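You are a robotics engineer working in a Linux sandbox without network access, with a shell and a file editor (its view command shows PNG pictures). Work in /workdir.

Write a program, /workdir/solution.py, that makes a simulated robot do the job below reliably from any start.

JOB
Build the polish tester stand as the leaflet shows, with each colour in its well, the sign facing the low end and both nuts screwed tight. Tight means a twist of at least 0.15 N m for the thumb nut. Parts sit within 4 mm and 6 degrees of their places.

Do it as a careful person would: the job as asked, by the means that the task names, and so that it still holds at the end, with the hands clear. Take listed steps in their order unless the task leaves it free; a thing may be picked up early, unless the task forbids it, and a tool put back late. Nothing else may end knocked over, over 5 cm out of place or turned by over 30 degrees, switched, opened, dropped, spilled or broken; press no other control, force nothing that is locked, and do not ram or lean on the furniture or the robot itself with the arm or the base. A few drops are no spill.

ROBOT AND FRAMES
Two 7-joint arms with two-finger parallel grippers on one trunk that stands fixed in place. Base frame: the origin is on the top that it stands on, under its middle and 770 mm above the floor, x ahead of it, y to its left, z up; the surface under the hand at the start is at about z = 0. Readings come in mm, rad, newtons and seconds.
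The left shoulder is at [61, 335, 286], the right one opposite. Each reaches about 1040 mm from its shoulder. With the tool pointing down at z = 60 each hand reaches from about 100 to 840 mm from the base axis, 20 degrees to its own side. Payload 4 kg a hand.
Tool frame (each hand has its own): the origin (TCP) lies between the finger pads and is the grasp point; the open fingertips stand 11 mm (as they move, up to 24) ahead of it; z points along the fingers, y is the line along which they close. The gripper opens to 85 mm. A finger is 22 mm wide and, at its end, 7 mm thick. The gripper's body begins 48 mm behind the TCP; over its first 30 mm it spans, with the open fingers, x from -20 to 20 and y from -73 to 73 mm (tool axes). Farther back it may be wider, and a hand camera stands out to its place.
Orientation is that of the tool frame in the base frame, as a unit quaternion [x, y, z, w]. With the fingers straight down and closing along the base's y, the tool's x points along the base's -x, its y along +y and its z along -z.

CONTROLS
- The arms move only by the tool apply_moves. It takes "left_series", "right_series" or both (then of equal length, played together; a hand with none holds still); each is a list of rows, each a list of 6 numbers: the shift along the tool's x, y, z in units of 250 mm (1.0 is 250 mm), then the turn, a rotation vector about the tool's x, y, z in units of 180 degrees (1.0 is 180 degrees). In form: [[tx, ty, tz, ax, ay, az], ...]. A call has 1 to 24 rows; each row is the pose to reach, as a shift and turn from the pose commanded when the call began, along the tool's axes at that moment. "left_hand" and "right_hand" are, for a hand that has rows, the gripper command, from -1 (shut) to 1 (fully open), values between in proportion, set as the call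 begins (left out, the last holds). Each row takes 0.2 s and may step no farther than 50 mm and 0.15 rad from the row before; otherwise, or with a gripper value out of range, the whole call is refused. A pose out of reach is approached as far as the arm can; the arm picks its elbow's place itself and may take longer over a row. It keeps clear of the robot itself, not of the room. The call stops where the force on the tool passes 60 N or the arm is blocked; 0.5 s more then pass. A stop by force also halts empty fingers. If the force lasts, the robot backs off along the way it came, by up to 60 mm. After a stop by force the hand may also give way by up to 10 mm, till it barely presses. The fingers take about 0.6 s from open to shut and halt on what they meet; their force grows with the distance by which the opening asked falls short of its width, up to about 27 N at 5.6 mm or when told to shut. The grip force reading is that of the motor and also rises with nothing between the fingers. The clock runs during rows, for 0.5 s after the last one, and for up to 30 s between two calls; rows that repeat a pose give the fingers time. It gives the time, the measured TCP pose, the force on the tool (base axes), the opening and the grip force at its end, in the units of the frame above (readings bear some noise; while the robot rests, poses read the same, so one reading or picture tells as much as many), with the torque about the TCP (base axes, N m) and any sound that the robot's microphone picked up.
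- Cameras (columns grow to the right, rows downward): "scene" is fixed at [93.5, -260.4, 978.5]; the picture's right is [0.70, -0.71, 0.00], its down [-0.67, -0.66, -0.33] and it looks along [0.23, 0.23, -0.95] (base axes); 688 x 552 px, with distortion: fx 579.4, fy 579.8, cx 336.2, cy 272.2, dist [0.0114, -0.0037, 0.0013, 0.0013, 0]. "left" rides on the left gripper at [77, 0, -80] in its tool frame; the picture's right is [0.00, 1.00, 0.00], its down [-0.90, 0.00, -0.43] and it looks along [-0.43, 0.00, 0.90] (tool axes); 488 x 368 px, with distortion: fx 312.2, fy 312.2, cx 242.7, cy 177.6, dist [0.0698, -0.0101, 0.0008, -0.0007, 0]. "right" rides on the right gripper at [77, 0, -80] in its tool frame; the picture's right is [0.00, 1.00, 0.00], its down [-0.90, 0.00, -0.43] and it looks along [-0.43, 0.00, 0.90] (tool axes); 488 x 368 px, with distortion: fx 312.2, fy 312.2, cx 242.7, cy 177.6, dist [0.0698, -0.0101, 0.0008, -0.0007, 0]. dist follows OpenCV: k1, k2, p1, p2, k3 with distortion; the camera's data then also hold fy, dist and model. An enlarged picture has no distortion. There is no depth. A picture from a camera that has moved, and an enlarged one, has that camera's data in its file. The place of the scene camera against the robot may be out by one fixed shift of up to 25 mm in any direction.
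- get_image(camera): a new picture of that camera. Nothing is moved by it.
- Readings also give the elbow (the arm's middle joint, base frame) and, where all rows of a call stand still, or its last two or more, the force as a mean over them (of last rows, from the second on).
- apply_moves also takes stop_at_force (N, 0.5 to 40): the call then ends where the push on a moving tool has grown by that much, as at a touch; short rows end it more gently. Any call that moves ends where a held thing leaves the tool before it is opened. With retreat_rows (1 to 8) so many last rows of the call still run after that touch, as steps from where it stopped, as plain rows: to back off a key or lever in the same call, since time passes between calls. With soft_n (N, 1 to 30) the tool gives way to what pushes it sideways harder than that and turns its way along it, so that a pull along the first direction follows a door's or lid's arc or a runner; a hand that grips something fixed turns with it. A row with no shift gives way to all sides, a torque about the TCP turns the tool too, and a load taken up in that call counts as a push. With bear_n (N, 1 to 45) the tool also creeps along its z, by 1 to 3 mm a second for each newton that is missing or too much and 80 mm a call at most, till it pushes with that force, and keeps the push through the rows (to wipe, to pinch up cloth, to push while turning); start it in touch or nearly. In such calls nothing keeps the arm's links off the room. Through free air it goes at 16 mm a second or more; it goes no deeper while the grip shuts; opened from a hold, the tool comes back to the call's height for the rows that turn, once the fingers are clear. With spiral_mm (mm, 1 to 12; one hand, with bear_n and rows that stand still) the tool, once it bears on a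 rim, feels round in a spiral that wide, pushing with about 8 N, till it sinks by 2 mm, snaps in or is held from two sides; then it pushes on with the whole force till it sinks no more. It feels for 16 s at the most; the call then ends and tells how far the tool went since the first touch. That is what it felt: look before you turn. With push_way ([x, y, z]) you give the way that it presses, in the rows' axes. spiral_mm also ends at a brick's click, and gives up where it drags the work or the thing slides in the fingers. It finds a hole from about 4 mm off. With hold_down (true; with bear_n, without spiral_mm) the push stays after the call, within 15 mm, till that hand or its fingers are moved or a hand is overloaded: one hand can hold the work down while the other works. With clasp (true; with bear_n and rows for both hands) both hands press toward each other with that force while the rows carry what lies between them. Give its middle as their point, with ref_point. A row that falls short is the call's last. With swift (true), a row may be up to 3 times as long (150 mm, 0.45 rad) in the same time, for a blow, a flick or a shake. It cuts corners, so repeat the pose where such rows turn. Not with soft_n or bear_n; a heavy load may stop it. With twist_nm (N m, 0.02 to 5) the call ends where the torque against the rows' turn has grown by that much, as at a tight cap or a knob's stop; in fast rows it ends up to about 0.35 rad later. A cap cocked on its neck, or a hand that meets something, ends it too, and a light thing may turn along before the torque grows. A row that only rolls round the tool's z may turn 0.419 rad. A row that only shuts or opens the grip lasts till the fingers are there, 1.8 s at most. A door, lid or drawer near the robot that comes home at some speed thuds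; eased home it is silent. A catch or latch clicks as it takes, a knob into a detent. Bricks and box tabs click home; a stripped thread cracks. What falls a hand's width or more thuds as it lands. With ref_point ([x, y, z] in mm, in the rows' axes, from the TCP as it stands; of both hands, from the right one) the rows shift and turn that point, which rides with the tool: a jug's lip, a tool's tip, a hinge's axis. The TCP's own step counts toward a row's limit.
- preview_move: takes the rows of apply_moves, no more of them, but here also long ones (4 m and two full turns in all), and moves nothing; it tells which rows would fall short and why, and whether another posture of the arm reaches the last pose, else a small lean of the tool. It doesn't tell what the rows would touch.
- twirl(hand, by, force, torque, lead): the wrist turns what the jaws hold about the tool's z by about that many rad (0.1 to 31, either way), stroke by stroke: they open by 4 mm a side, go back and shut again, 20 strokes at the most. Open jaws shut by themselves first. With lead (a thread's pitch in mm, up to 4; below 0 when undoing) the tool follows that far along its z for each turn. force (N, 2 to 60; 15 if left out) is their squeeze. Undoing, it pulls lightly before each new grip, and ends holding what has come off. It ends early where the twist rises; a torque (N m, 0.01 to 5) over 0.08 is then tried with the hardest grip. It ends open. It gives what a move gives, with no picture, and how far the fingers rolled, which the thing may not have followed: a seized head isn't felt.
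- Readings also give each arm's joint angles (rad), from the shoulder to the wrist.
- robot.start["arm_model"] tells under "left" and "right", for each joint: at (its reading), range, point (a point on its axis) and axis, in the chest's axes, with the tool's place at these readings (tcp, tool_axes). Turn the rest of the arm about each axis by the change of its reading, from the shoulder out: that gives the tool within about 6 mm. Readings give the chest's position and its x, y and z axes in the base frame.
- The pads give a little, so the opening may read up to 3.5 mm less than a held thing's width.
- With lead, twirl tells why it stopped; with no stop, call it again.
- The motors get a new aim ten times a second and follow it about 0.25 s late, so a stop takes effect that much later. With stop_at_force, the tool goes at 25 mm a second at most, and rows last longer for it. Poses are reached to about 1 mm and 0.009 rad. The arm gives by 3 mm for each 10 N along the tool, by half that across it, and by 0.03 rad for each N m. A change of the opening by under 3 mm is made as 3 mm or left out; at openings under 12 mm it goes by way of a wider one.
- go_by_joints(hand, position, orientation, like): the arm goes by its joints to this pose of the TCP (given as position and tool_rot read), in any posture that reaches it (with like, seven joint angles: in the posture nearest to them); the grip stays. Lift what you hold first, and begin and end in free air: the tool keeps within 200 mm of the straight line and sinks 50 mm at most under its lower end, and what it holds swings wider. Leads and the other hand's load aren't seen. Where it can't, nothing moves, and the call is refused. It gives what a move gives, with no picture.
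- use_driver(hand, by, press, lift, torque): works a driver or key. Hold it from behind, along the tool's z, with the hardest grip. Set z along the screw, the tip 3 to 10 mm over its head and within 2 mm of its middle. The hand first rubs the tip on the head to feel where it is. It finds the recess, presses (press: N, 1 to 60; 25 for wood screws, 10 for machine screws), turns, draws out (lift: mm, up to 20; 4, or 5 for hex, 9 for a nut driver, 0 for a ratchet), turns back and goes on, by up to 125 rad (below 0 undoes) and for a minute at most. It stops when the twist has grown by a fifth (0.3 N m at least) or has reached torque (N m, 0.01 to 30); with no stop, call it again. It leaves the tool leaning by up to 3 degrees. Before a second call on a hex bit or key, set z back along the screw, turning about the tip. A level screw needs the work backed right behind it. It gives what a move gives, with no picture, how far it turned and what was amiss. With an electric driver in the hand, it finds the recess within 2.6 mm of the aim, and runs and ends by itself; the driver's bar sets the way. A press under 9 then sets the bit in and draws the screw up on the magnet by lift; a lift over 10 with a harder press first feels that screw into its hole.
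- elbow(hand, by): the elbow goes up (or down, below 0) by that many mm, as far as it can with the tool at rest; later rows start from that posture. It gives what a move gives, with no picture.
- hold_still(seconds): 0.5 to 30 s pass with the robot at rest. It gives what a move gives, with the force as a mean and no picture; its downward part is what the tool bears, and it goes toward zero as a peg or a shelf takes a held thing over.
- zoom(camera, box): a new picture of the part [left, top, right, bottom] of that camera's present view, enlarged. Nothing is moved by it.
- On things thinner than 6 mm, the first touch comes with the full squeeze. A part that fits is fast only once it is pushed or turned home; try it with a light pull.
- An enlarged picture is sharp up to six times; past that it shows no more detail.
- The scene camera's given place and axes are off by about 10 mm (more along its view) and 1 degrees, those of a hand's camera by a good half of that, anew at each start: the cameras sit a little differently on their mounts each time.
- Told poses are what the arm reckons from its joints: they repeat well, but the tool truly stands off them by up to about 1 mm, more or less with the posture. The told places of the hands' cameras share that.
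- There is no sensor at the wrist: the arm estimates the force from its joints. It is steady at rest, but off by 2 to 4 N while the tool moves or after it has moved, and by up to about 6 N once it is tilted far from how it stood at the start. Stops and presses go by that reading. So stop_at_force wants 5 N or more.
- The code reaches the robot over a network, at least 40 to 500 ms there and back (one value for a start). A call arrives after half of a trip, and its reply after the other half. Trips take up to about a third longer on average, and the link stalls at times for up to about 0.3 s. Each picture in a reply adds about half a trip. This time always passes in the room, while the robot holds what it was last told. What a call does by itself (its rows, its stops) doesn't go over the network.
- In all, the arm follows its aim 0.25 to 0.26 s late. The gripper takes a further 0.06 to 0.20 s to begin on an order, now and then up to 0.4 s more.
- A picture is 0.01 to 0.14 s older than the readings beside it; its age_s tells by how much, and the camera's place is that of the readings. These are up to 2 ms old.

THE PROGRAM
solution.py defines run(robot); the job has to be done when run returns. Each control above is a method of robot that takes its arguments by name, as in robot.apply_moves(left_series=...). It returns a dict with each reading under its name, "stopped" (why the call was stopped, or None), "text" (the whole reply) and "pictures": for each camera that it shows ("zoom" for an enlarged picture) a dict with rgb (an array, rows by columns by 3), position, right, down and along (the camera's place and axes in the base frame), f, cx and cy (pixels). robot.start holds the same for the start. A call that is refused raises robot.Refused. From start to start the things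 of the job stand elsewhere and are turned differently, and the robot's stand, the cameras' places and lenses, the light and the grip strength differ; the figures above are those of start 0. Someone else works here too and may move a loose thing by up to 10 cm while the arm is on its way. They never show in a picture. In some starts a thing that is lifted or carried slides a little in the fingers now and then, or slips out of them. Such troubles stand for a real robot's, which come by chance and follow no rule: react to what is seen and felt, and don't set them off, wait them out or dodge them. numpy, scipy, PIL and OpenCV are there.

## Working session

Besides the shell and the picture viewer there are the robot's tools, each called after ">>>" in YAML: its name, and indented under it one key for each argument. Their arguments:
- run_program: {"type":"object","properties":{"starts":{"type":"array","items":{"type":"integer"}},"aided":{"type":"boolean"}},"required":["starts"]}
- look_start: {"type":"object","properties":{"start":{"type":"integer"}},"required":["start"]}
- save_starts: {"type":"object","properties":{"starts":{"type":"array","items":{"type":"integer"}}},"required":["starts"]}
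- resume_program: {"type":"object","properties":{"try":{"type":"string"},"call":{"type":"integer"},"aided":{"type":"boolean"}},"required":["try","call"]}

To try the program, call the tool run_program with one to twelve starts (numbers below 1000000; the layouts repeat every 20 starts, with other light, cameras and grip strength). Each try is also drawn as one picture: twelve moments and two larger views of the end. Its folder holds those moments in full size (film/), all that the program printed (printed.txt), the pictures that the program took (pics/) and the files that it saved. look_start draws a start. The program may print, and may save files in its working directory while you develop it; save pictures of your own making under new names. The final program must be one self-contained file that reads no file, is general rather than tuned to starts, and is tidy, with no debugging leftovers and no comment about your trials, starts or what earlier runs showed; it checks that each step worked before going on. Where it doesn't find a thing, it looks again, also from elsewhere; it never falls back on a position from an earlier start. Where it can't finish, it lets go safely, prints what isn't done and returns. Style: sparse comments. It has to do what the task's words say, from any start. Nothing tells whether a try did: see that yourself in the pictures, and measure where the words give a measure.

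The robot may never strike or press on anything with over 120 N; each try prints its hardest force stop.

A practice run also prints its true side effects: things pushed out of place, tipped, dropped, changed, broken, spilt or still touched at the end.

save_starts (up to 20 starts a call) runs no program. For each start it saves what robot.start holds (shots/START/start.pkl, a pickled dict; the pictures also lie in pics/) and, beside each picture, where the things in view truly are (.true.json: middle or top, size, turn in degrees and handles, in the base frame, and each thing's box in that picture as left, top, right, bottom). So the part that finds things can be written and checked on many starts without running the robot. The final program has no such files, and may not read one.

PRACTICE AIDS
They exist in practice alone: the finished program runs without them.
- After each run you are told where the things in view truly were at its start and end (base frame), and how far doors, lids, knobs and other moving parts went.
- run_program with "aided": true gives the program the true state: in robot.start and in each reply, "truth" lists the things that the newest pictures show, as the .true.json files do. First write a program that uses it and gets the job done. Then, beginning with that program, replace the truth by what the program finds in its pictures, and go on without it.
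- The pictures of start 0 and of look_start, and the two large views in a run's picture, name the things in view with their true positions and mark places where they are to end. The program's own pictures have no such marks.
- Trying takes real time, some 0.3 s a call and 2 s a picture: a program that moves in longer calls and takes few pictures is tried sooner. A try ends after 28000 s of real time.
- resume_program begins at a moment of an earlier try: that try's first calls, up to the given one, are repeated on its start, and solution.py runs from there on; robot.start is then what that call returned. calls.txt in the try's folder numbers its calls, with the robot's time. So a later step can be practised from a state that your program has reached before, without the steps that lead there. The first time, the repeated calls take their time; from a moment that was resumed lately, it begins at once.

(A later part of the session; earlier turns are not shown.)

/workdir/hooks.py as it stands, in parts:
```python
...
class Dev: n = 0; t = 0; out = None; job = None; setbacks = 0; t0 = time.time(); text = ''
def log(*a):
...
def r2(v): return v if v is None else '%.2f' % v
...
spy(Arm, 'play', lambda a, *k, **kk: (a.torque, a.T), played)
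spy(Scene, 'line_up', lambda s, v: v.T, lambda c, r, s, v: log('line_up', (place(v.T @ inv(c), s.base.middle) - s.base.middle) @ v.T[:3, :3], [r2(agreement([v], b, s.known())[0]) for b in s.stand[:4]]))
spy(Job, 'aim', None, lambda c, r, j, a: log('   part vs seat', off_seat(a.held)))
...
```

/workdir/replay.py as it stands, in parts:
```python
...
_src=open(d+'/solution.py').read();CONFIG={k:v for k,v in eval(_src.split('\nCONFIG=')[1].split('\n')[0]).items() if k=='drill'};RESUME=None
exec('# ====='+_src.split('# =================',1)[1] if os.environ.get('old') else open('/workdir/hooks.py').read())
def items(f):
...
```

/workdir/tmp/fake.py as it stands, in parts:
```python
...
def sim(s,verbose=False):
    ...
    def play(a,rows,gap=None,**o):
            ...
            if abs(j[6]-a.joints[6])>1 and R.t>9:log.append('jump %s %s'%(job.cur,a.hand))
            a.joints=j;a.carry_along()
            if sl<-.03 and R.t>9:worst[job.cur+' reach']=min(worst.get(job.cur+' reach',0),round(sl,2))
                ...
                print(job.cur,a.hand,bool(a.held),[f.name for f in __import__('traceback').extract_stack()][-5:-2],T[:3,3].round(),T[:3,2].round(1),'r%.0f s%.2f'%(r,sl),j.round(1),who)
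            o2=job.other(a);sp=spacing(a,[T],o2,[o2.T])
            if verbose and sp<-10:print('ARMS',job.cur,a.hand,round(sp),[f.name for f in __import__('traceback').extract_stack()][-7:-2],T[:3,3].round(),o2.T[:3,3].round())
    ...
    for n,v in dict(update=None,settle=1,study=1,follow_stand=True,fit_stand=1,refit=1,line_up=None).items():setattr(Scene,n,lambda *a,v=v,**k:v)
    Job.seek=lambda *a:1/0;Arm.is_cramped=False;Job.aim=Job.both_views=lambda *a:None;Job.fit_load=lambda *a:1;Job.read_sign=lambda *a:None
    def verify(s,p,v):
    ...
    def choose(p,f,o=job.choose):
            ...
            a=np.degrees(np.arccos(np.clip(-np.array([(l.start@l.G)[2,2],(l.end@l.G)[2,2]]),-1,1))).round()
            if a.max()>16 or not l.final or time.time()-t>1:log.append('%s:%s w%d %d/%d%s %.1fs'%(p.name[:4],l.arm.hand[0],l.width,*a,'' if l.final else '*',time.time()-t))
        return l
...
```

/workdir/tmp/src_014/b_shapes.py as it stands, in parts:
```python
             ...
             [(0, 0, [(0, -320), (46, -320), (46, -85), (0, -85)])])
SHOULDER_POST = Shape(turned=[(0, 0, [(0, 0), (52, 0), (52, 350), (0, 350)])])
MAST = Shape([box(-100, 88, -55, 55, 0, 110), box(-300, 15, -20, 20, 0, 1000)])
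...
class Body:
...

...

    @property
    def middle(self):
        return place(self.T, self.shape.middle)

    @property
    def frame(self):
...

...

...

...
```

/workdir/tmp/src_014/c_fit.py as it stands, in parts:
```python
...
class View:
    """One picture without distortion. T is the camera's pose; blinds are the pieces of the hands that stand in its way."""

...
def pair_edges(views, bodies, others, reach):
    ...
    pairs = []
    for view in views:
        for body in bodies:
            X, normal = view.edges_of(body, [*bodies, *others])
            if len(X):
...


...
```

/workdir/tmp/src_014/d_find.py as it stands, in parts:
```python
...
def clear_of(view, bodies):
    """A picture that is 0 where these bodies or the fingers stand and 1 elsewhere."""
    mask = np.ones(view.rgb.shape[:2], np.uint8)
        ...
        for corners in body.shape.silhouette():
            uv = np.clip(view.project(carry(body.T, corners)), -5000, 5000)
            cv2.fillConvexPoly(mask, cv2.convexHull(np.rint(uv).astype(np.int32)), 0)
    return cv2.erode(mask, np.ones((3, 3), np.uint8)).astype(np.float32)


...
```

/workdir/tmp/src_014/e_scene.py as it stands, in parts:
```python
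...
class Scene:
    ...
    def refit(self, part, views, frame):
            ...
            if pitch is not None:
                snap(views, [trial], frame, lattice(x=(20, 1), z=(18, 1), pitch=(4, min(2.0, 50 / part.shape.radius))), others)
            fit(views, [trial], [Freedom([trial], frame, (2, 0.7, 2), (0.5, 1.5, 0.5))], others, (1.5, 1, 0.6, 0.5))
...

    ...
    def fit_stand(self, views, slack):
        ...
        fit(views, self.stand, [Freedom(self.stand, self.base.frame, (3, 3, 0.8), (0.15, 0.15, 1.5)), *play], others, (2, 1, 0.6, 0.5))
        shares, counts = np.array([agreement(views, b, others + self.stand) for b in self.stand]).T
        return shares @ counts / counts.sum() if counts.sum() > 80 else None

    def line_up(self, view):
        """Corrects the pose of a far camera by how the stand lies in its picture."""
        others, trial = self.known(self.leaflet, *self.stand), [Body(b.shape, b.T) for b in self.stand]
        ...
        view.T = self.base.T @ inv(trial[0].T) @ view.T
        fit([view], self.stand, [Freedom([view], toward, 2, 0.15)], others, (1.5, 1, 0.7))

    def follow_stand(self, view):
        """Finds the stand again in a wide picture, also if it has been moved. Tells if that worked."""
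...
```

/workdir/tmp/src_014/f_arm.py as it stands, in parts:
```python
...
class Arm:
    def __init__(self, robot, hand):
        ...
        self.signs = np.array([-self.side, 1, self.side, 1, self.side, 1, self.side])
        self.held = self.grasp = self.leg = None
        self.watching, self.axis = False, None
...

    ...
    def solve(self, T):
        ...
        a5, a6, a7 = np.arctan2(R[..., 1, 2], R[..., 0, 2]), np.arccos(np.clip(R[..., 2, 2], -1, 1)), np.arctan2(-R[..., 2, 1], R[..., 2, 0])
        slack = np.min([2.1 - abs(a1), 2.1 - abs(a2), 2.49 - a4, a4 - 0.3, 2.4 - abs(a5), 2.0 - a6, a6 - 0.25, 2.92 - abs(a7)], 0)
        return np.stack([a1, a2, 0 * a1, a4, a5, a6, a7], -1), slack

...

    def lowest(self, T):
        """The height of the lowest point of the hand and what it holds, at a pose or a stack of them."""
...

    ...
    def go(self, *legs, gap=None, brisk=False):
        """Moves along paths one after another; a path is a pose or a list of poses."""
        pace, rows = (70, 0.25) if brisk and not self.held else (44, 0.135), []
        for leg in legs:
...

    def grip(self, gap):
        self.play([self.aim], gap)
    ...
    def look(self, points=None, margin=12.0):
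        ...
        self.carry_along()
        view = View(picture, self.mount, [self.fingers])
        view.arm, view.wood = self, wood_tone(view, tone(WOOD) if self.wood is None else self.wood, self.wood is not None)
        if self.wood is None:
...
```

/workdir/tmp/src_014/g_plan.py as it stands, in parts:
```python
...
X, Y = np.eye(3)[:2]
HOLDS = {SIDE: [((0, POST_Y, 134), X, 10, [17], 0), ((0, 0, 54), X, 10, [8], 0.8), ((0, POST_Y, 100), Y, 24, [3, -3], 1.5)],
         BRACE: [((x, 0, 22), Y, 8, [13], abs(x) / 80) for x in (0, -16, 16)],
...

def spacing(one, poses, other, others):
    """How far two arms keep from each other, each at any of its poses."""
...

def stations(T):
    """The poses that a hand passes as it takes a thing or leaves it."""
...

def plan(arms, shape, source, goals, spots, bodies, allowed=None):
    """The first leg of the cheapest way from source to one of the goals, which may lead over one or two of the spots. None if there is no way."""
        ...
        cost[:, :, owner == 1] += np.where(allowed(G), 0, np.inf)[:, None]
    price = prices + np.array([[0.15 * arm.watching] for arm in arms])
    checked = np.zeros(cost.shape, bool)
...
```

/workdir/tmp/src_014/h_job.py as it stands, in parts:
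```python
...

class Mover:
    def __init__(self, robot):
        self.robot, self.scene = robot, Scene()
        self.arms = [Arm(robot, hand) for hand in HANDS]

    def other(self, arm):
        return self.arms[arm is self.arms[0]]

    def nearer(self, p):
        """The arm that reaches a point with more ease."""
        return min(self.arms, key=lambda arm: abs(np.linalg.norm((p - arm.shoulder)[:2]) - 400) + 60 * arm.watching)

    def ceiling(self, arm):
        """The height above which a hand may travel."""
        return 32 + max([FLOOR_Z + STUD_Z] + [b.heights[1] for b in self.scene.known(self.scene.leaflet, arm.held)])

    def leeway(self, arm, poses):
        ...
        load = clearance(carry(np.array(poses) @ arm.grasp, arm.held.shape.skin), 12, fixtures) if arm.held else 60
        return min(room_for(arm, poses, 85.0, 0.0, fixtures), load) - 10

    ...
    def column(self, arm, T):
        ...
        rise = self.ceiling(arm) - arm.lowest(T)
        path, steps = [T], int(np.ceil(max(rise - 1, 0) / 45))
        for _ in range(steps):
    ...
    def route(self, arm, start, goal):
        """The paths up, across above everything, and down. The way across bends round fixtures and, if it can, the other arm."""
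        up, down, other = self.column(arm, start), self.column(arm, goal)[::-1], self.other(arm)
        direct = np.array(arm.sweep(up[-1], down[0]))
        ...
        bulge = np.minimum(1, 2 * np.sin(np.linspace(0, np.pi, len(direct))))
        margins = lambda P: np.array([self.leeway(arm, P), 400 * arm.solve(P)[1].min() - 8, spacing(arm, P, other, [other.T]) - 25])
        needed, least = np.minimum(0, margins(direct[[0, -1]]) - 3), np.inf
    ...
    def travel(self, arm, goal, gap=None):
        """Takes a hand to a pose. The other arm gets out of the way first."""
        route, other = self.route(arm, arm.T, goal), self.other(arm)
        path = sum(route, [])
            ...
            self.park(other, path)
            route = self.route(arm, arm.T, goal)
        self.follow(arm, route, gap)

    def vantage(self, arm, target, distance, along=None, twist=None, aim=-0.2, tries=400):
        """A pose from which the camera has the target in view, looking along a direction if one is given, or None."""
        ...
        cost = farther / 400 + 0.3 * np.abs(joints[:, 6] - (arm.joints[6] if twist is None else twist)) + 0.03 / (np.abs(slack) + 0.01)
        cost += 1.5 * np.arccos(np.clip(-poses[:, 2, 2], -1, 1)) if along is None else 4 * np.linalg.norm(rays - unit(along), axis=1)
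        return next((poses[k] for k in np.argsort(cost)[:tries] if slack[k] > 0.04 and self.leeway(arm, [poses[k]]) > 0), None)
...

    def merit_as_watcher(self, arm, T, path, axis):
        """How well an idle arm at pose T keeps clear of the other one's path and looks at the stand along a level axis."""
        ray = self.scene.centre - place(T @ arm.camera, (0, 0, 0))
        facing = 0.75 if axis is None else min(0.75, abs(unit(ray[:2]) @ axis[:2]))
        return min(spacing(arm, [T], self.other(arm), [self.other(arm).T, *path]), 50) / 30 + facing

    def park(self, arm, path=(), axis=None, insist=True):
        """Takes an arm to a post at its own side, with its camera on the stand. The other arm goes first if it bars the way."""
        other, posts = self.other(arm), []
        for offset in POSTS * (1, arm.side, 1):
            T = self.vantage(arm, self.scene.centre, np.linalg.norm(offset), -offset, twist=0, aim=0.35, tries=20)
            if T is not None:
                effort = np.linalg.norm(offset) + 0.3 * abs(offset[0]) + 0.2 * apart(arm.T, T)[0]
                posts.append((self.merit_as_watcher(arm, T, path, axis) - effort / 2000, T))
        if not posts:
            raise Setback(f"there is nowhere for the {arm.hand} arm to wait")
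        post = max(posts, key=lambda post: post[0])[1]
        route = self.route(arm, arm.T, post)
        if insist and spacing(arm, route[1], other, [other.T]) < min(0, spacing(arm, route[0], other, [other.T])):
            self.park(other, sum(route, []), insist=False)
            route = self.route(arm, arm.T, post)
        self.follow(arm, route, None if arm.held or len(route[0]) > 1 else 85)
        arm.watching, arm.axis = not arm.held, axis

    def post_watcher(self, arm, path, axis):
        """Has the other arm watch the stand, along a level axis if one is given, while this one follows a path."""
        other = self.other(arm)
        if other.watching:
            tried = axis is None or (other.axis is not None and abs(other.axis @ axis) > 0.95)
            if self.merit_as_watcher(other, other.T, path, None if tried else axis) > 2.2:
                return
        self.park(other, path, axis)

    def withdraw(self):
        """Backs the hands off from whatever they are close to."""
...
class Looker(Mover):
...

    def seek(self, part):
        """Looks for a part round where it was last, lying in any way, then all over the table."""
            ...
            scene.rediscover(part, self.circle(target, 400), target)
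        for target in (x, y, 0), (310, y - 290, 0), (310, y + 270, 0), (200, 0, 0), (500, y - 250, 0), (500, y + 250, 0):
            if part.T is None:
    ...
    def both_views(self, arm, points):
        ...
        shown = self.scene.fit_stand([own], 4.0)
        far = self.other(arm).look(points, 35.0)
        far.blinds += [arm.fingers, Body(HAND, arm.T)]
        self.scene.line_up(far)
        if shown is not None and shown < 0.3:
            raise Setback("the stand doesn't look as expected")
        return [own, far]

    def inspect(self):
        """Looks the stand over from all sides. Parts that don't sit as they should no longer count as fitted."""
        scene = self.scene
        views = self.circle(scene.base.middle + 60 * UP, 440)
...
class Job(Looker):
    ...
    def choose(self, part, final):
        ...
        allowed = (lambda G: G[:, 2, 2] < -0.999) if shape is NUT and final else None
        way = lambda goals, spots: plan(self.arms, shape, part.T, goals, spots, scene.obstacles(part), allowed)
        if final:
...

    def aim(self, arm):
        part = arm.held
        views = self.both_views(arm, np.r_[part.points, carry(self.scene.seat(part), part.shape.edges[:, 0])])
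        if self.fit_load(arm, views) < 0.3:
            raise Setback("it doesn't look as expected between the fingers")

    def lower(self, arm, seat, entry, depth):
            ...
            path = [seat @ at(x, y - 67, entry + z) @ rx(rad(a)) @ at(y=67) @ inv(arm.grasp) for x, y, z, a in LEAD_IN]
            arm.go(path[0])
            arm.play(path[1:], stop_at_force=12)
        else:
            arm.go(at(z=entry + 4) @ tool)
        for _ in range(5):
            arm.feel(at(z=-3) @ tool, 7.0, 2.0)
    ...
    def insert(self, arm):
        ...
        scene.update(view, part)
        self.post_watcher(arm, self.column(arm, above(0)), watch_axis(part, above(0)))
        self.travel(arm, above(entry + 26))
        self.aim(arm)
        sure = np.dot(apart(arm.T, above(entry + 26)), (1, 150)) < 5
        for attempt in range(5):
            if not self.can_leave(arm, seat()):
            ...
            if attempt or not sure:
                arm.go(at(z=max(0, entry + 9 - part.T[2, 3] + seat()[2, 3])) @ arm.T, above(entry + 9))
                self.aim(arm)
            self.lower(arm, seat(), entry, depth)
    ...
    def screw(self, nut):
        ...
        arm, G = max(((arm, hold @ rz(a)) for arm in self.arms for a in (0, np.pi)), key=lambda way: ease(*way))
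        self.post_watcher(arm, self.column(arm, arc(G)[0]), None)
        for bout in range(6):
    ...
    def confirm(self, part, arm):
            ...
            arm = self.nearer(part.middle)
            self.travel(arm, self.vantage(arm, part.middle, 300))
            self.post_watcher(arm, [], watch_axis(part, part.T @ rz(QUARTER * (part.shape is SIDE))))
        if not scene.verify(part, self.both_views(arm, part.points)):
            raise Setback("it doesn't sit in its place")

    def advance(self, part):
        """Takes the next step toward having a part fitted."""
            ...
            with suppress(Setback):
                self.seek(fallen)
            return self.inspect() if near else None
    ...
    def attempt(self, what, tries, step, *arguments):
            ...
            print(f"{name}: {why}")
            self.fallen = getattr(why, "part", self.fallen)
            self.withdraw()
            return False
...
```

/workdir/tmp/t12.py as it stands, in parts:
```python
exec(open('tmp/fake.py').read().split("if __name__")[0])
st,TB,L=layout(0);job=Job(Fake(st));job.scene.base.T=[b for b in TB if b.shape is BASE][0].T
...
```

```bash
cd /workdir && cat > tmp/ed.py <<'E'
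class Ed:
    def __init__(s,p):s.p='/workdir/'+p;s.s=open(s.p).read()
    def __enter__(s):return s
    def __exit__(s,*a):
        if a[0] is None:open(s.p,'w').write(s.s)
    def __call__(s,a,b,n=1):
        assert s.s.count(a)==n,(s.s.count(a),a)
        s.s=s.s.replace(a,b)
    def cut(s,a,b,new):
        assert s.s.count(a)==1,a
        i=s.s.index(a);j=s.s.index(b,i);s.s=s.s[:i]+new+s.s[j:]
E
python3 - <<'E'
exec(open('/workdir/tmp/ed.py').read())
with Ed('src/b_shapes.py') as r:
    r("SHOULDER_POST = ","LINK = Shape(turned=[(0, 0, [(0, -50), (55, -50), (55, 390), (0, 390)])])\nSHOULDER_POST = ")
with Ed('src/c_fit.py') as r:
    r("blinds are the pieces of the hands that stand in its way","blinds are the pieces of the arms that may stand in its way")
with Ed('src/d_find.py') as r:
    r("where these bodies or the fingers stand","where these bodies or the arms stand")
    r('''            uv = np.clip(view.project(carry(body.T, corners)), -5000, 5000)
            cv2.fillConvexPoly(mask, cv2.convexHull(np.rint(uv).astype(np.int32)), 0)
''','''            P = carry(body.T, corners)
            if view.pixel(P).max() * view.f > 20:
                cv2.fillConvexPoly(mask, cv2.convexHull(np.rint(np.clip(view.project(P), -1e5, 1e5)).astype(np.int32)), 0)
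''')
with Ed('src/e_scene.py') as r:
    r('''        """Corrects the pose of a far camera by how the stand lies in its picture."""''','''        """Corrects the pose of a far camera by how the stand lies in its picture. Tells if the picture is fit for use."""''')
    r('''        fit([view], self.stand, [Freedom([view], toward, 2, 0.15)], others, (1.5, 1, 0.7))
''','''        fit([view], self.stand, [Freedom([view], toward, 2, 0.15)], others, (1.5, 1, 0.7))
        return (self.stand_agreement([view], 15) or 0) > 0.35
''')
    r('''        shares, counts = np.array([agreement(views, b, others + self.stand) for b in self.stand]).T
        return shares @ counts / counts.sum() if counts.sum() > 80 else None
''','''        return self.stand_agreement(views, 80)

    def stand_agreement(self, views, least):
        shares, counts = np.array([agreement(views, b, self.known(self.leaflet)) for b in self.stand]).T
        return shares @ counts / counts.sum() if counts.sum() > least else None
''')
    r("lattice(x=(20, 1), z=(18, 1),","lattice(x=(22, 1), z=(34, 1),")
with Ed('src/f_arm.py') as r:
    r('''    @property
    def fingers(self):
        return Body(finger_shape(round(self.gap)), self.T)

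''','')
    r("self.held = self.grasp = self.leg = None","self.other = self.held = self.grasp = self.leg = None")
    r("a6 - 0.25, 2.92 - abs(a7)], 0)","a6 - 0.25, 2.92 - abs(a7), r / 500 - 0.28], 0)")
    r("slack = np.min([2.1 - abs(a1), 2.1 - abs(a2), 2.49 - a4, a4 - 0.3, 2.4 - abs(a5), 2.0 - a6, a6","slack = np.min([2.1 - abs(a1), 2.1 - abs(a2), 2.49 - a4, a4 - 0.3, 2.4 - abs(a5),\n                        2.0 - a6, a6")
    r('''    def lowest(self, T):''','''    def links(self, T=None):
        """The upper arm, the forearm and the hand as bodies, where they are or at a pose."""
        T, elbow = (self.T, self.elbow) if T is None else (T, self.limb(T[None])[0, 5])
        ends = (self.shoulder, elbow), (elbow, place(T, (0, 0, -self.tool)))
        return [Body(LINK, pose(a, turn(swing_to(UP, unit(b - a))))) for a, b in ends] + [Body(HAND, T)]

    def balls(self, poses):
        """Centres and radii of balls that cover the arm, the hand and its load at some poses."""
        poses, B = np.array(poses), np.array([(0, 0, -25, 65), (15, 0, -100, 90), (20, 0, -175, 75), (0, 0, -245, 55)], float)
        if self.held:
            B = np.r_[B, [[*place(self.grasp, self.held.shape.middle), self.held.shape.radius]]]
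        P = np.concatenate([carry(poses, B[:, :3]), self.limb(poses)], 1)
        return P.reshape(-1, 3), np.tile(np.r_[B[:, 3], np.full(9, 55)], len(poses))

    def spacing(self, poses, others=None):
        """How far the arm, at any of these poses, keeps from the other one, where that is or at any of those."""
        (P, r), (Q, s) = self.balls(poses), self.other.balls([self.other.T] if others is None else others)
        return (np.linalg.norm(P[:, None] - Q, axis=-1) - r[:, None] - s).min()

    def lowest(self, T):''')
    r.cut('''        pace, rows = (70''','''    def grip(''','''        pace, rows = (70, 0.25) if brisk and not self.held else (44, 0.135), [self.aim]
        for leg in legs:
            path = [rows[-1], *(leg if isinstance(leg, list) else [leg])]
            if len(rows) == 1 or np.dot(apart(path[0], path[-1]), (1, 100)) > 0.5:
                rows += paced(path, *pace)
        why = self.play(rows[1:] + rows[-1:], gap, **({"swift": True} if pace[0] > 50 else {}))
        if why:
            reached, aimed = (np.argmin([np.dot(apart(T, row), (1, 200)) for row in rows]) for T in (self.T, self.aim))
            self.play(paced([self.aim, *rows[max(min(reached, aimed) - 2, 0):aimed + 1][::-1]], 44, 0.135))
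            raise Setback(f"the {self.hand} arm stopped: {why}")
        self.aim = between(self.aim, self.T, 0.3)

    def feel(self, T, force=7.0, step=5.0):
        """Moves straight to a pose unless something is in the way. Returns whether something was."""
        n = int(np.clip(np.ceil(max(np.divide(apart(self.aim, T), (step, 0.05)))), 1, 24))
        return bool(self.play([between(self.aim, T, (k + 1) / n) for k in range(n)], stop_at_force=force))

''')
    r('''        view = View(picture, self.mount, [self.fingers])
''','''        fingers = [Body(finger_shape(round(arm.gap)), arm.T) for arm in (self, self.other)]
        view = View(picture, self.mount, fingers + self.links()[:1] + self.other.links())
''')
with Ed('src/g_plan.py') as r:
    r.cut("def spacing(","def stations","")
    r("[((0, POST_Y, 134), X, 10, [17], 0)","[((0, POST_Y, 134), X, 10, [30, 23, 17], 0)")
    r("def plan(arms, shape, source, goals, spots, bodies, allowed=None):","def plan(arms, shape, source, goals, spots, bodies, whim, allowed=None):")
    r("price = prices + np.array([[0.15 * arm.watching] for arm in arms])","price = prices + np.array([[0.15 * arm.watching] for arm in arms]) + whim(2, 1) + whim(2, len(G))")
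with Ed('src/h_job.py') as r:
    r.cut("class Mover:","    def ceiling",'''class Mover:
    def __init__(self, robot):
        self.robot, self.scene, self.setbacks = robot, Scene(), 0
        self.arms = [Arm(robot, hand) for hand in HANDS]
        self.arms[0].other, self.arms[1].other = self.arms[::-1]

    def whim(self, *size):
        """Random costs that grow with the setbacks in a row, so that a way that fails isn't chosen again and again."""
        return np.random.default_rng(self.setbacks).random(size) * 0.4 * np.clip(self.setbacks - 1, 0, 4)

    def nearer(self, p):
        """The arm on whose side a point lies."""
        return self.arms[int(p[1] + 300 * np.diff(self.whim(2))[0] < 0)]

''')
    r("return min(room_for(arm, poses, 85.0, 0.0, fixtures), load) - 10","return min(room_for(arm, poses, 85.0, 0.0, fixtures), load) - 18")
    r("int(np.ceil(max(rise - 1, 0) / 45))","int(np.ceil(max(rise - 8, 0) / 45))")
    r("up, down, other = self.column(arm, start), self.column(arm, goal)[::-1], self.other(arm)","up, down = self.column(arm, start), self.column(arm, goal)[::-1]")
    r("spacing(arm, P, other, [other.T]) - 25","arm.spacing(P) - 25")
    r.cut("        route, other = self.route(arm, arm.T, goal)","            route = self.route",'''        route = self.route(arm, arm.T, goal)
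        if arm.spacing(sum(route, []), self.column(arm.other, arm.other.T)) < 15:
            self.park(arm.other, sum(route, []))
''')
    r('''        cost += 1.5 * np.arccos''','''        cost += np.maximum(0, 330 - np.linalg.norm((poses[:, :3, 3] - arm.other.shoulder)[:, :2], axis=1)) / 120 + self.whim(len(poses))
        cost += 1.5 * np.arccos''')
    r.cut("    def merit_as_watcher","    def withdraw",'''    def merit_as_watcher(self, arm, T, path, axis):
        """How well an arm at pose T keeps clear of the other one's path, sees the end of it, and looks along a level axis."""
        eye, spot = place(T @ arm.camera, (0, 0, 0)), place(path[-1], (0, 0, 30)) + 30 * ring(6)
        hidden = [b.shape.hides(carry(inv(b.T), spot), place(inv(b.T), eye), 10) for b in arm.links(T)[:1] + arm.other.links(path[-1])]
        facing = 0.75 if axis is None else min(0.75, abs(unit((self.scene.centre - eye)[:2]) @ axis[:2]))
        return min(arm.spacing([T], path), 50) / 30 + facing - np.any(hidden, 0).mean()

    def park(self, arm, path, axis=None, insist=True):
        """Takes an arm to a post at its own side, with its camera on the stand. The other arm goes first if it bars the way."""
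        posts = []
        for offset, whim in zip(POSTS * (1, arm.side, 1), self.whim(len(POSTS))):
            T = self.vantage(arm, self.scene.centre, np.linalg.norm(offset), -offset, twist=0, aim=0.35, tries=20)
            if T is not None:
                effort = np.linalg.norm(offset) + 0.3 * abs(offset[0]) + 0.2 * apart(arm.T, T)[0] + max(0, 200 - T[0, 3])
                posts.append((self.merit_as_watcher(arm, T, [arm.other.T, *path], axis) - effort / 2000 - whim / 2, T))
        if not posts:
            raise Setback(f"there is nowhere for the {arm.hand} arm to wait")
        post = max(posts, key=lambda post: post[0])[1]
        route = self.route(arm, arm.T, post)
        if insist and arm.spacing(route[1]) < min(0, arm.spacing(route[0])):
            self.park(arm.other, sum(route, []), insist=False)
            route = self.route(arm, arm.T, post)
        self.follow(arm, route, None if arm.held or len(route[0]) > 1 else 85)
        arm.watching, arm.axis = not arm.held, axis

    def post_watcher(self, arm, path, axis):
        """Has the other arm watch the stand, along a level axis if one is given, while this one follows a path to its work."""
        other = arm.other
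        tried = axis is None or (other.axis is not None and abs(other.axis @ axis) > 0.95)
        if not other.watching or self.merit_as_watcher(other, other.T, path, None if tried else axis) < 2.1:
            self.park(other, path, axis)

''')
    r.cut("    def seek(self, part):","        for target in (x, y, 0)",'''    def seek(self, part, fallen=False):
        """Looks for a part round where it was last, lying in any way, then all over the table."""
        scene, (x, y, _) = self.scene, self.scene.base.middle
        if part.last is not None:
            target = np.r_[np.clip(part.last[:2], (130, -540), (560, 540)), 30]
            if not fallen and self.setbacks < 2:
                scene.locate(part, [self.behold(self.nearer(target), target, 420, aim=-0.1)], target[:2] - 150, target[:2] + 150)
            if part.T is None:
                scene.rediscover(part, self.circle(target, 400), target)
''')
    r.cut("        far = self.other(arm).look","    def inspect",'''        if shown is not None and shown < 0.3:
            raise Setback("the stand doesn't look as expected")
        far = arm.other.look(points, 35.0)
        arm.other.watching = self.scene.line_up(far)
        return [own, far] if arm.other.watching else [own]

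''')
    r('''        for view in views:
            scene.line_up(view)
''','''        views = [view for view in views if scene.line_up(view)] or views
''')
    r("scene.obstacles(part), allowed)","scene.obstacles(part), self.whim, allowed)")
    r('''            arm.go(path[0])
            arm.play(path[1:], stop_at_force=12)
        else:
            arm.go(at(z=entry + 4) @ tool)
''','''            if arm.feel(path[0], 10.0):
                return
            arm.play(path[1:], stop_at_force=12)
        elif arm.feel(at(z=entry + 4) @ tool, 10.0):
            return
''')
    r('''        if self.fit_load(arm, views) < 0.3:
            raise Setback("it doesn't look as expected between the fingers")
''','''        share = self.fit_load(arm, views)
        if share < 0.3:
            raise Setback("it doesn't look as expected between the fingers")
        return share > 0.5
''')
    r('''    def aim(self, arm):
''','''    def aim(self, arm):
        """Measures the held part against the stand. Tells if the pictures leave no doubt."""
''')
    r('''        self.post_watcher(arm, self.column(arm, above(0)), watch_axis(part, above(0)))
        self.travel(arm, above(entry + 26))
        self.aim(arm)
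        sure = np.dot(apart(arm.T, above(entry + 26)), (1, 150)) < 5
''','''        self.post_watcher(arm, self.column(arm, above(0))[::-1], watch_axis(part, above(0)))
        self.travel(arm, above(entry + 36))
        sure = self.aim(arm) and np.dot(apart(arm.T, above(entry + 36)), (1, 150)) < 5
''')
    r("                arm.go(at(z=max(0, entry + 9 - part.T[2, 3] + seat()[2, 3])) @ arm.T, above(entry + 9))\n","""                clear = entry + 9 - part.heights[0] + seat()[2, 3]
                if clear > 2:
                    arm.go(at(z=clear) @ arm.T)
                arm.feel(above(entry + 9), 10.0)
""")
    r("self.post_watcher(arm, self.column(arm, arc(G)[0]), None)","self.post_watcher(arm, self.column(arm, arc(G)[0])[::-1], None)")
    r('''            self.travel(arm, self.vantage(arm, part.middle, 300))
            self.post_watcher(arm, [], watch''','''            self.behold(arm, part.middle, 300)
            self.post_watcher(arm, [arm.T], watch''')
    r("                self.seek(fallen)","                self.seek(fallen, True)")
    r('''            raise Setback("it doesn't sit in its place")
''','''            raise Setback("it doesn't sit in its place")
        self.setbacks = 0
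''')
    r('''            self.fallen = getattr(why, "part", self.fallen)
''','''            self.fallen, self.setbacks = getattr(why, "part", self.fallen), self.setbacks + 1
''')
with Ed('tmp/fake.py') as r:
    r("o2=job.other(a);sp=spacing(a,[T],o2,[o2.T])","o2=a.other;sp=a.spacing([T])")
    r("Job.aim=Job.both_views=lambda *a:None","Job.aim=Job.both_views=lambda *a:True")
    r("a.joints=j;","a.joints=j;a.elbow=a.limb(T[None])[0,5];")
    r("if a.max()>16 or not l.final or time.time()-t>1:","if p.shape is SIDE:log.append('z%d'%l.G[2,3])\n            if a.max()>16 or not l.final or time.time()-t>1:")
with Ed('hooks.py') as r:
    r("log('line_up', (place","log('line_up', r, r2(s.stand_agreement([v], 15)), (place")
E
export OMP_NUM_THREADS=1 OPENBLAS_NUM_THREADS=1 && (python3 tmp/fake.py 0 1 2 3 4 5 6 7 8 9 > tmp/f1.txt 2>&1 & python3 tmp/fake.py 10 11 12 13 14 15 16 17 18 19 > tmp/f2.txt 2>&1; wait; cat tmp/f1.txt tmp/f2.txt)
```

```text
0 t=582 cpu=24 parks=22 z134 | z127 | blue:l w18 0/0* 1.6s | blue:l w18 45/45 0.1s | nut:l w25 45/45* 2.5s | nut:r w25 45/45* 0.7s {}
1 t=553 cpu=17 parks=19 z134 | z127 | nut:l w25 15/15* 1.1s | nut:r w25 15/15* 0.9s {}
2 t=467 cpu=12 parks=13 z134 | z126 {}
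3 t=534 cpu=20 parks=10 z134 | z127 | oran:r w18 30/30* 1.9s | oran:r w18 45/45 0.1s | nut:r w25 15/15* 0.7s | nut:r w25 15/15* 0.9s {}
4 t=562 cpu=20 parks=9 z134 | z127 | oran:l w18 15/15* 2.0s | oran:r w18 45/45 0.1s | nut:r w25 15/15* 1.2s | nut:r w25 15/15* 1.1s {}
5 t=535 cpu=15 parks=13 z134 | z127 | oran:r w18 21/30 0.1s | gree:l w18 0/0* 1.7s | gree:l w18 60/30 0.1s {}
6 t=595 cpu=24 parks=24 z134 | z127 | sign:r w80 8/8* 1.2s | sign:l w80 38/60 0.0s | nut:l w25 15/15* 1.2s | nut:r w25 15/15* 1.5s {}
7 t=480 cpu=12 parks=11 z134 | z127 {}
8 t=493 cpu=13 parks=23 z134 | z127 {}
9 t=476 cpu=14 parks=19 z134 | z127 | nut:l w25 15/15* 0.7s | FAIL nut Setback('there is nowhere to look at it from') {'side hit': -16}
10 t=469 cpu=11 parks=13 z134 | z127 {}
11 t=539 cpu=17 parks=16 z134 | z127 | nut:r w25 15/15* 0.9s | nut:r w25 15/15* 0.9s {'side hit': -35}
12 t=476 cpu=12 parks=13 z134 | z127 {}
13 t=532 cpu=21 parks=12 z134 | z127 | nut:r w25 45/45* 2.0s | nut:l w25 45/45* 1.5s {}
14 t=530 cpu=16 parks=13 z134 | z127 | nut:l w25 15/15* 0.8s | nut:r w25 15/15* 0.8s {}
15 t=575 cpu=17 parks=19 z134 | z127 | nut:l w25 30/30* 1.2s | nut:r w25 15/15* 0.8s {}
16 t=490 cpu=17 parks=11 z134 | z127 | red :l w18 11/60 0.5s {}
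17 t=595 cpu=25 parks=16 z134 | z126 | oran:l w18 0/0* 1.8s | oran:l w18 45/45 0.1s | nut:l w25 45/45* 3.2s | nut:l w25 30/60* 0.9s {}
18 t=561 cpu=20 parks=11 z134 | z127 | gree:r w18 0/0* 1.5s | gree:r w18 45/45 0.1s | nut:r w25 15/15* 1.2s | nut:r w25 15/15* 0.8s {'side hit': -8}
19 t=590 cpu=28 parks=18 z134 | z127 | purp:r w31 0/0* 3.8s | purp:r w18 45/45* 2.6s | nut:r w25 15/15* 0.8s {}
```

```bash
cd /workdir && python3 - <<'E'
exec(open('/workdir/tmp/ed.py').read())
with Ed('src/h_job.py') as r:
    r("        return next((poses[k] for k in np.argsort(cost)[:tries] if slack[k] > 0.04 and self.leeway(arm, [poses[k]]) > 0), None)",
      "        ranked = poses[[k for k in np.argsort(cost) if slack[k] > 0.04]]\n        return next((T for T in ranked[:tries] if self.leeway(arm, [T]) > 0), None)")
    r("aim=-0.2, tries=400","aim=-0.2, tries=None")
E
v=1 python3 tmp/fake.py 9 2>&1 | tail -22 | cut -c1-200
```

```text
side right False ['behold', 'travel', 'follow'] [ 422. -623.  340.] [ 0.  0. -1.] r-16 s0.46 [-0.7  0.4 -0.   1.3  0.   1.5  2.5] [['CLUTTER']]
side right False ['behold', 'travel', 'follow'] [ 413. -596.  340.] [ 0. -0. -1.] r-3 s0.42 [-0.6  0.3 -0.   1.4  0.   1.5  2.5] [['CLUTTER']]
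9 t=552 cpu=20 parks=23 z134 | z127 | nut:l w25 15/15* 0.7s | nut:l w25 30/30* 0.9s {'side hit': -16}
```

```bash
cd /workdir && python3 - <<'E'
exec(open('/workdir/tmp/ed.py').read())
with Ed('hooks.py') as r:
    r("k = Dev.rng.integers(1, len(path)) if Dev.rng.random() < 0.6 else 1","k = Dev.rng.integers(1, len(path))")
    r("arm.held = None; arm.grip(opening(arm.leg.width) + 15); arm.go(path[k:]); arm.held = p; arm.grip(0)","arm.held = None; arm.go(path[k:k + 3], gap=opening(arm.leg.width)); arm.held = p; arm.grip(0)")
    r("            r = getattr(s.robot, name)(**k);","            t0 = time.time(); r = getattr(s.robot, name)(**k); r['real'] = time.time() - t0;")
E
python3 build.py dev setbacks=7 minutes=22 steps=2 drop=0.75
```

```text
(no output)
```

>>> run_program:
  starts: [61,62,64,67]
  aided: true

```text
start 61: the program ran to its end; ended at 386 s after 120 calls; force stops 0; side effects: none; picture: runs/015_start61/film.png
truly, at the start (base frame, mm): tester stand base middle [380.0, -93.0, 14.0], turned 93.0 degrees; stepped side middle [405.0, -380.0, 93.0], turned -90.0 degrees; well tray middle [225.0, 150.0, 16.0], turned -86.0 degrees; stepped side middle [405.0, -435.0, 93.0], turned -90.0 degrees; well tray middle [299.0, 155.0, 16.0], turned -86.0 degrees; notched brace middle [368.0, 160.0, 26.0], turned -86.0 degrees; header sign middle [457.0, 212.0, 36.0], turned -96.0 degrees; red polish tester middle [399.0, -322.0, 44.0], turned -85.0 degrees; orange polish tester middle [461.0, -339.0, 44.0], turned 174.0 degrees; yellow polish tester middle [362.0, -237.0, 44.0], turned -4.0 degrees; green polish tester middle [494.0, -266.0, 44.0], turned -26.0 degrees; blue polish tester middle [275.0, -250.0, 44.0], turned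 -90.0 degrees; purple polish tester middle [273.0, -300.0, 44.0], turned -14.0 degrees; thumb nut middle [294.0, -373.0, 18.0], turned -113.0 degrees; thumb nut middle [247.0, -435.0, 18.0], turned 28.0 degrees; leaflet middle [677.0, -58.0, 133.0], turned -84.0 degrees
truly, at the end (base frame, mm): tester stand base middle [380.0, -93.0, 14.0], turned 93.0 degrees; stepped side middle [384.0, -167.0, 99.0], turned 93.0 degrees; well tray middle [225.0, 150.0, 16.0], turned -86.0 degrees; stepped side middle [495.0, -305.0, 19.0], turned 3.0 degrees; well tray middle [299.0, 155.0, 16.0], turned -86.0 degrees; notched brace middle [368.0, 160.0, 26.0], turned -86.0 degrees; header sign middle [457.0, 212.0, 36.0], turned -96.0 degrees; red polish tester middle [399.0, -322.0, 44.0], turned -85.0 degrees; orange polish tester middle [459.0, -278.0, 24.0], turned -171.0 degrees; yellow polish tester middle [362.0, -237.0, 44.0], turned -4.0 degrees; green polish tester middle [494.0, -266.0, 44.0], turned -26.0 degrees; blue polish tester middle [275.0, -250.0, 44.0], turned -90.0 degrees; purple polish tester middle [273.0, -300.0, 44.0], turned -14.0 degrees; thumb nut middle [294.0, -373.0, 18.0], turned -113.0 degrees; thumb nut middle [247.0, -435.0, 18.0], turned 28.0 degrees; leaflet middle [677.0, -58.0, 133.0], turned -84.0 degrees
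survey: the right arm stopped: it fell short
survey: the right arm stopped: it fell short
side: it slipped out of the fingers
side: there is no way to take it
side: there is no way to take it
side: there is no way to take it
side: there is no way to take it
dev stop setbacks

start 62: the program ran to its end; ended at 369 s after 164 calls; force stops 0; side effects: none; picture: runs/015_start62/film.png
truly, at the start (base frame, mm): tester stand base middle [317.0, 45.0, 14.0], turned 156.0 degrees; stepped side middle [355.0, -280.0, 93.0], turned -90.0 degrees; well tray middle [189.0, 298.0, 16.0], turned -63.0 degrees; stepped side middle [355.0, -335.0, 93.0], turned -90.0 degrees; well tray middle [296.0, 320.0, 16.0], turned -75.0 degrees; notched brace middle [350.0, 308.0, 26.0], turned -84.0 degrees; header sign middle [420.0, 315.0, 36.0], turned -84.0 degrees; red polish tester middle [411.0, -187.0, 44.0], turned -122.0 degrees; orange polish tester middle [210.0, -227.0, 44.0], turned -99.0 degrees; yellow polish tester middle [300.0, -150.0, 44.0], turned -90.0 degrees; green polish tester middle [401.0, -245.0, 44.0], turned -84.0 degrees; blue polish tester middle [225.0, -150.0, 44.0], turned -90.0 degrees; purple polish tester middle [300.0, -210.0, 44.0], turned -90.0 degrees; thumb nut middle [225.0, -287.0, 18.0], turned -100.0 degrees; thumb nut middle [220.0, -335.0, 18.0], turned -90.0 degrees; polish board middle [315.0, -240.0, 10.0], turned -90.0 degrees
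truly, at the end (base frame, mm): tester stand base middle [317.0, 46.0, 14.0], turned 155.0 degrees; stepped side middle [384.0, 15.0, 99.0], turned 155.0 degrees; well tray middle [189.0, 298.0, 16.0], turned -63.0 degrees; stepped side middle [249.0, 77.0, 99.0], turned 155.0 degrees; well tray middle [296.0, 320.0, 16.0], turned -75.0 degrees; notched brace middle [350.0, 308.0, 26.0], turned -84.0 degrees; header sign middle [420.0, 315.0, 36.0], turned -84.0 degrees; red polish tester middle [411.0, -187.0, 44.0], turned -122.0 degrees; orange polish tester middle [210.0, -227.0, 44.0], turned -99.0 degrees; yellow polish tester middle [300.0, -150.0, 44.0], turned -90.0 degrees; green polish tester middle [401.0, -245.0, 44.0], turned -84.0 degrees; blue polish tester middle [225.0, -150.0, 44.0], turned -90.0 degrees; purple polish tester middle [300.0, -210.0, 44.0], turned -90.0 degrees; thumb nut middle [225.0, -287.0, 18.0], turned -100.0 degrees; stand parts board middle [316.0, 304.0, 10.0], turned -84.0 degrees; polish board middle [315.0, -240.0, 10.0], turned -90.0 degrees
side: it slipped out of the fingers
side: it doesn't look as expected
side: it slipped out of the fingers
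dev stop steps

start 64: the program ran to its end; ended at 286 s after 138 calls; force stops 0; side effects: none; picture: runs/015_start64/film.png
truly, at the start (base frame, mm): tester stand base middle [334.0, -132.0, 14.0], turned -162.0 degrees; stepped side middle [417.0, -429.0, 93.0], turned -86.0 degrees; well tray middle [234.0, 95.0, 16.0], turned 94.0 degrees; stepped side middle [421.0, -484.0, 93.0], turned -86.0 degrees; well tray middle [323.0, 125.0, 16.0], turned -85.0 degrees; notched brace middle [393.0, 131.0, 26.0], turned -85.0 degrees; header sign middle [461.0, 93.0, 36.0], turned 74.0 degrees; red polish tester middle [415.0, -288.0, 44.0], turned 81.0 degrees; orange polish tester middle [183.0, -356.0, 15.0], turned 95.0 degrees; yellow polish tester middle [357.0, -331.0, 44.0], turned 174.0 degrees; green polish tester middle [484.0, -359.0, 44.0], turned 13.0 degrees; blue polish tester middle [487.0, -303.0, 44.0], turned 2.0 degrees; purple polish tester middle [427.0, -376.0, 44.0], turned -55.0 degrees; thumb nut middle [302.0, -423.0, 18.0], turned -169.0 degrees; thumb nut middle [259.0, -487.0, 18.0], turned 120.0 degrees; white drawer unit top drawer middle [330.0, -864.0, 211.0], slid to -0.0 (shut 0.0, open 250.0)
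truly, at the end (base frame, mm): tester stand base middle [334.0, -132.0, 14.0], turned -162.0 degrees; stepped side middle [404.0, -108.0, 99.0], turned -162.0 degrees; well tray middle [234.0, 95.0, 16.0], turned 94.0 degrees; stepped side middle [264.0, -155.0, 99.0], turned -161.0 degrees; well tray middle [323.0, 125.0, 16.0], turned -85.0 degrees; notched brace middle [393.0, 131.0, 26.0], turned -85.0 degrees; header sign middle [461.0, 93.0, 36.0], turned 74.0 degrees; red polish tester middle [404.0, -279.0, 44.0], turned 75.0 degrees; orange polish tester middle [183.0, -356.0, 15.0], turned 95.0 degrees; yellow polish tester middle [357.0, -331.0, 44.0], turned 174.0 degrees; green polish tester middle [489.0, -358.0, 44.0], turned 17.0 degrees; blue polish tester middle [489.0, -303.0, 44.0], turned 2.0 degrees; thumb nut middle [302.0, -423.0, 18.0], turned -169.0 degrees; thumb nut middle [259.0, -487.0, 18.0], turned 120.0 degrees; polish board middle [374.0, -392.0, 10.0], turned -86.0 degrees; leaflet middle [642.0, -97.0, 133.0], turned -91.0 degrees
truly, parts that move: white drawer unit top drawer slides from 0 (shut) to 250 (open) mm: -0 at the start, -0 to -0 on the way, -0 at the end
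side: it slipped out of the fingers
side: it slipped out of the fingers
dev stop steps

start 67: the program ran to its end; ended at 271 s after 117 calls; force stops 0; side effects: none; picture: runs/015_start67/film.png
truly, at the start (base frame, mm): tester stand base middle [326.0, 51.0, 14.0], turned 24.0 degrees; stepped side middle [363.0, -278.0, 93.0], turned -88.0 degrees; well tray middle [197.0, 318.0, 16.0], turned -91.0 degrees; stepped side middle [365.0, -333.0, 93.0], turned -88.0 degrees; well tray middle [271.0, 317.0, 16.0], turned -91.0 degrees; notched brace middle [341.0, 315.0, 26.0], turned -91.0 degrees; header sign middle [412.0, 313.0, 36.0], turned -91.0 degrees; red polish tester middle [327.0, -243.0, 44.0], turned -167.0 degrees; orange polish tester middle [251.0, -207.0, 44.0], turned 113.0 degrees; yellow polish tester middle [444.0, -194.0, 44.0], turned 144.0 degrees; green polish tester middle [290.0, -155.0, 44.0], turned 14.0 degrees; blue polish tester middle [228.0, -153.0, 44.0], turned -88.0 degrees; purple polish tester middle [432.0, -138.0, 44.0], turned 120.0 degrees; leaflet middle [596.0, 58.0, 133.0], turned -89.0 degrees; polish board middle [322.0, -239.0, 10.0], turned -88.0 degrees; stand parts board middle [307.0, 316.0, 10.0], turned -91.0 degrees
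truly, at the end (base frame, mm): tester stand base middle [326.0, 51.0, 14.0], turned 24.0 degrees; stepped side middle [258.0, 21.0, 99.0], turned 24.0 degrees; well tray middle [197.0, 318.0, 16.0], turned -91.0 degrees; stepped side middle [394.0, 80.0, 99.0], turned 24.0 degrees; well tray middle [271.0, 317.0, 16.0], turned -91.0 degrees; notched brace middle [341.0, 315.0, 26.0], turned -91.0 degrees; header sign middle [412.0, 313.0, 36.0], turned -91.0 degrees; red polish tester middle [327.0, -243.0, 44.0], turned -167.0 degrees; orange polish tester middle [251.0, -207.0, 44.0], turned 113.0 degrees; yellow polish tester middle [444.0, -194.0, 44.0], turned 144.0 degrees; green polish tester middle [290.0, -155.0, 44.0], turned 14.0 degrees; blue polish tester middle [228.0, -153.0, 44.0], turned -88.0 degrees; purple polish tester middle [432.0, -138.0, 44.0], turned 120.0 degrees; leaflet middle [596.0, 58.0, 133.0], turned -89.0 degrees; polish board middle [322.0, -239.0, 10.0], turned -88.0 degrees; stand parts board middle [307.0, 316.0, 10.0], turned -91.0 degrees
truly, parts that move: white drawer unit top drawer slides from 0 (shut) to 250 (open) mm: -0 at the start, -0 to -0 on the way, -0 at the end
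side: it slipped out of the fingers
side: it slipped out of the fingers
dev stop steps
```

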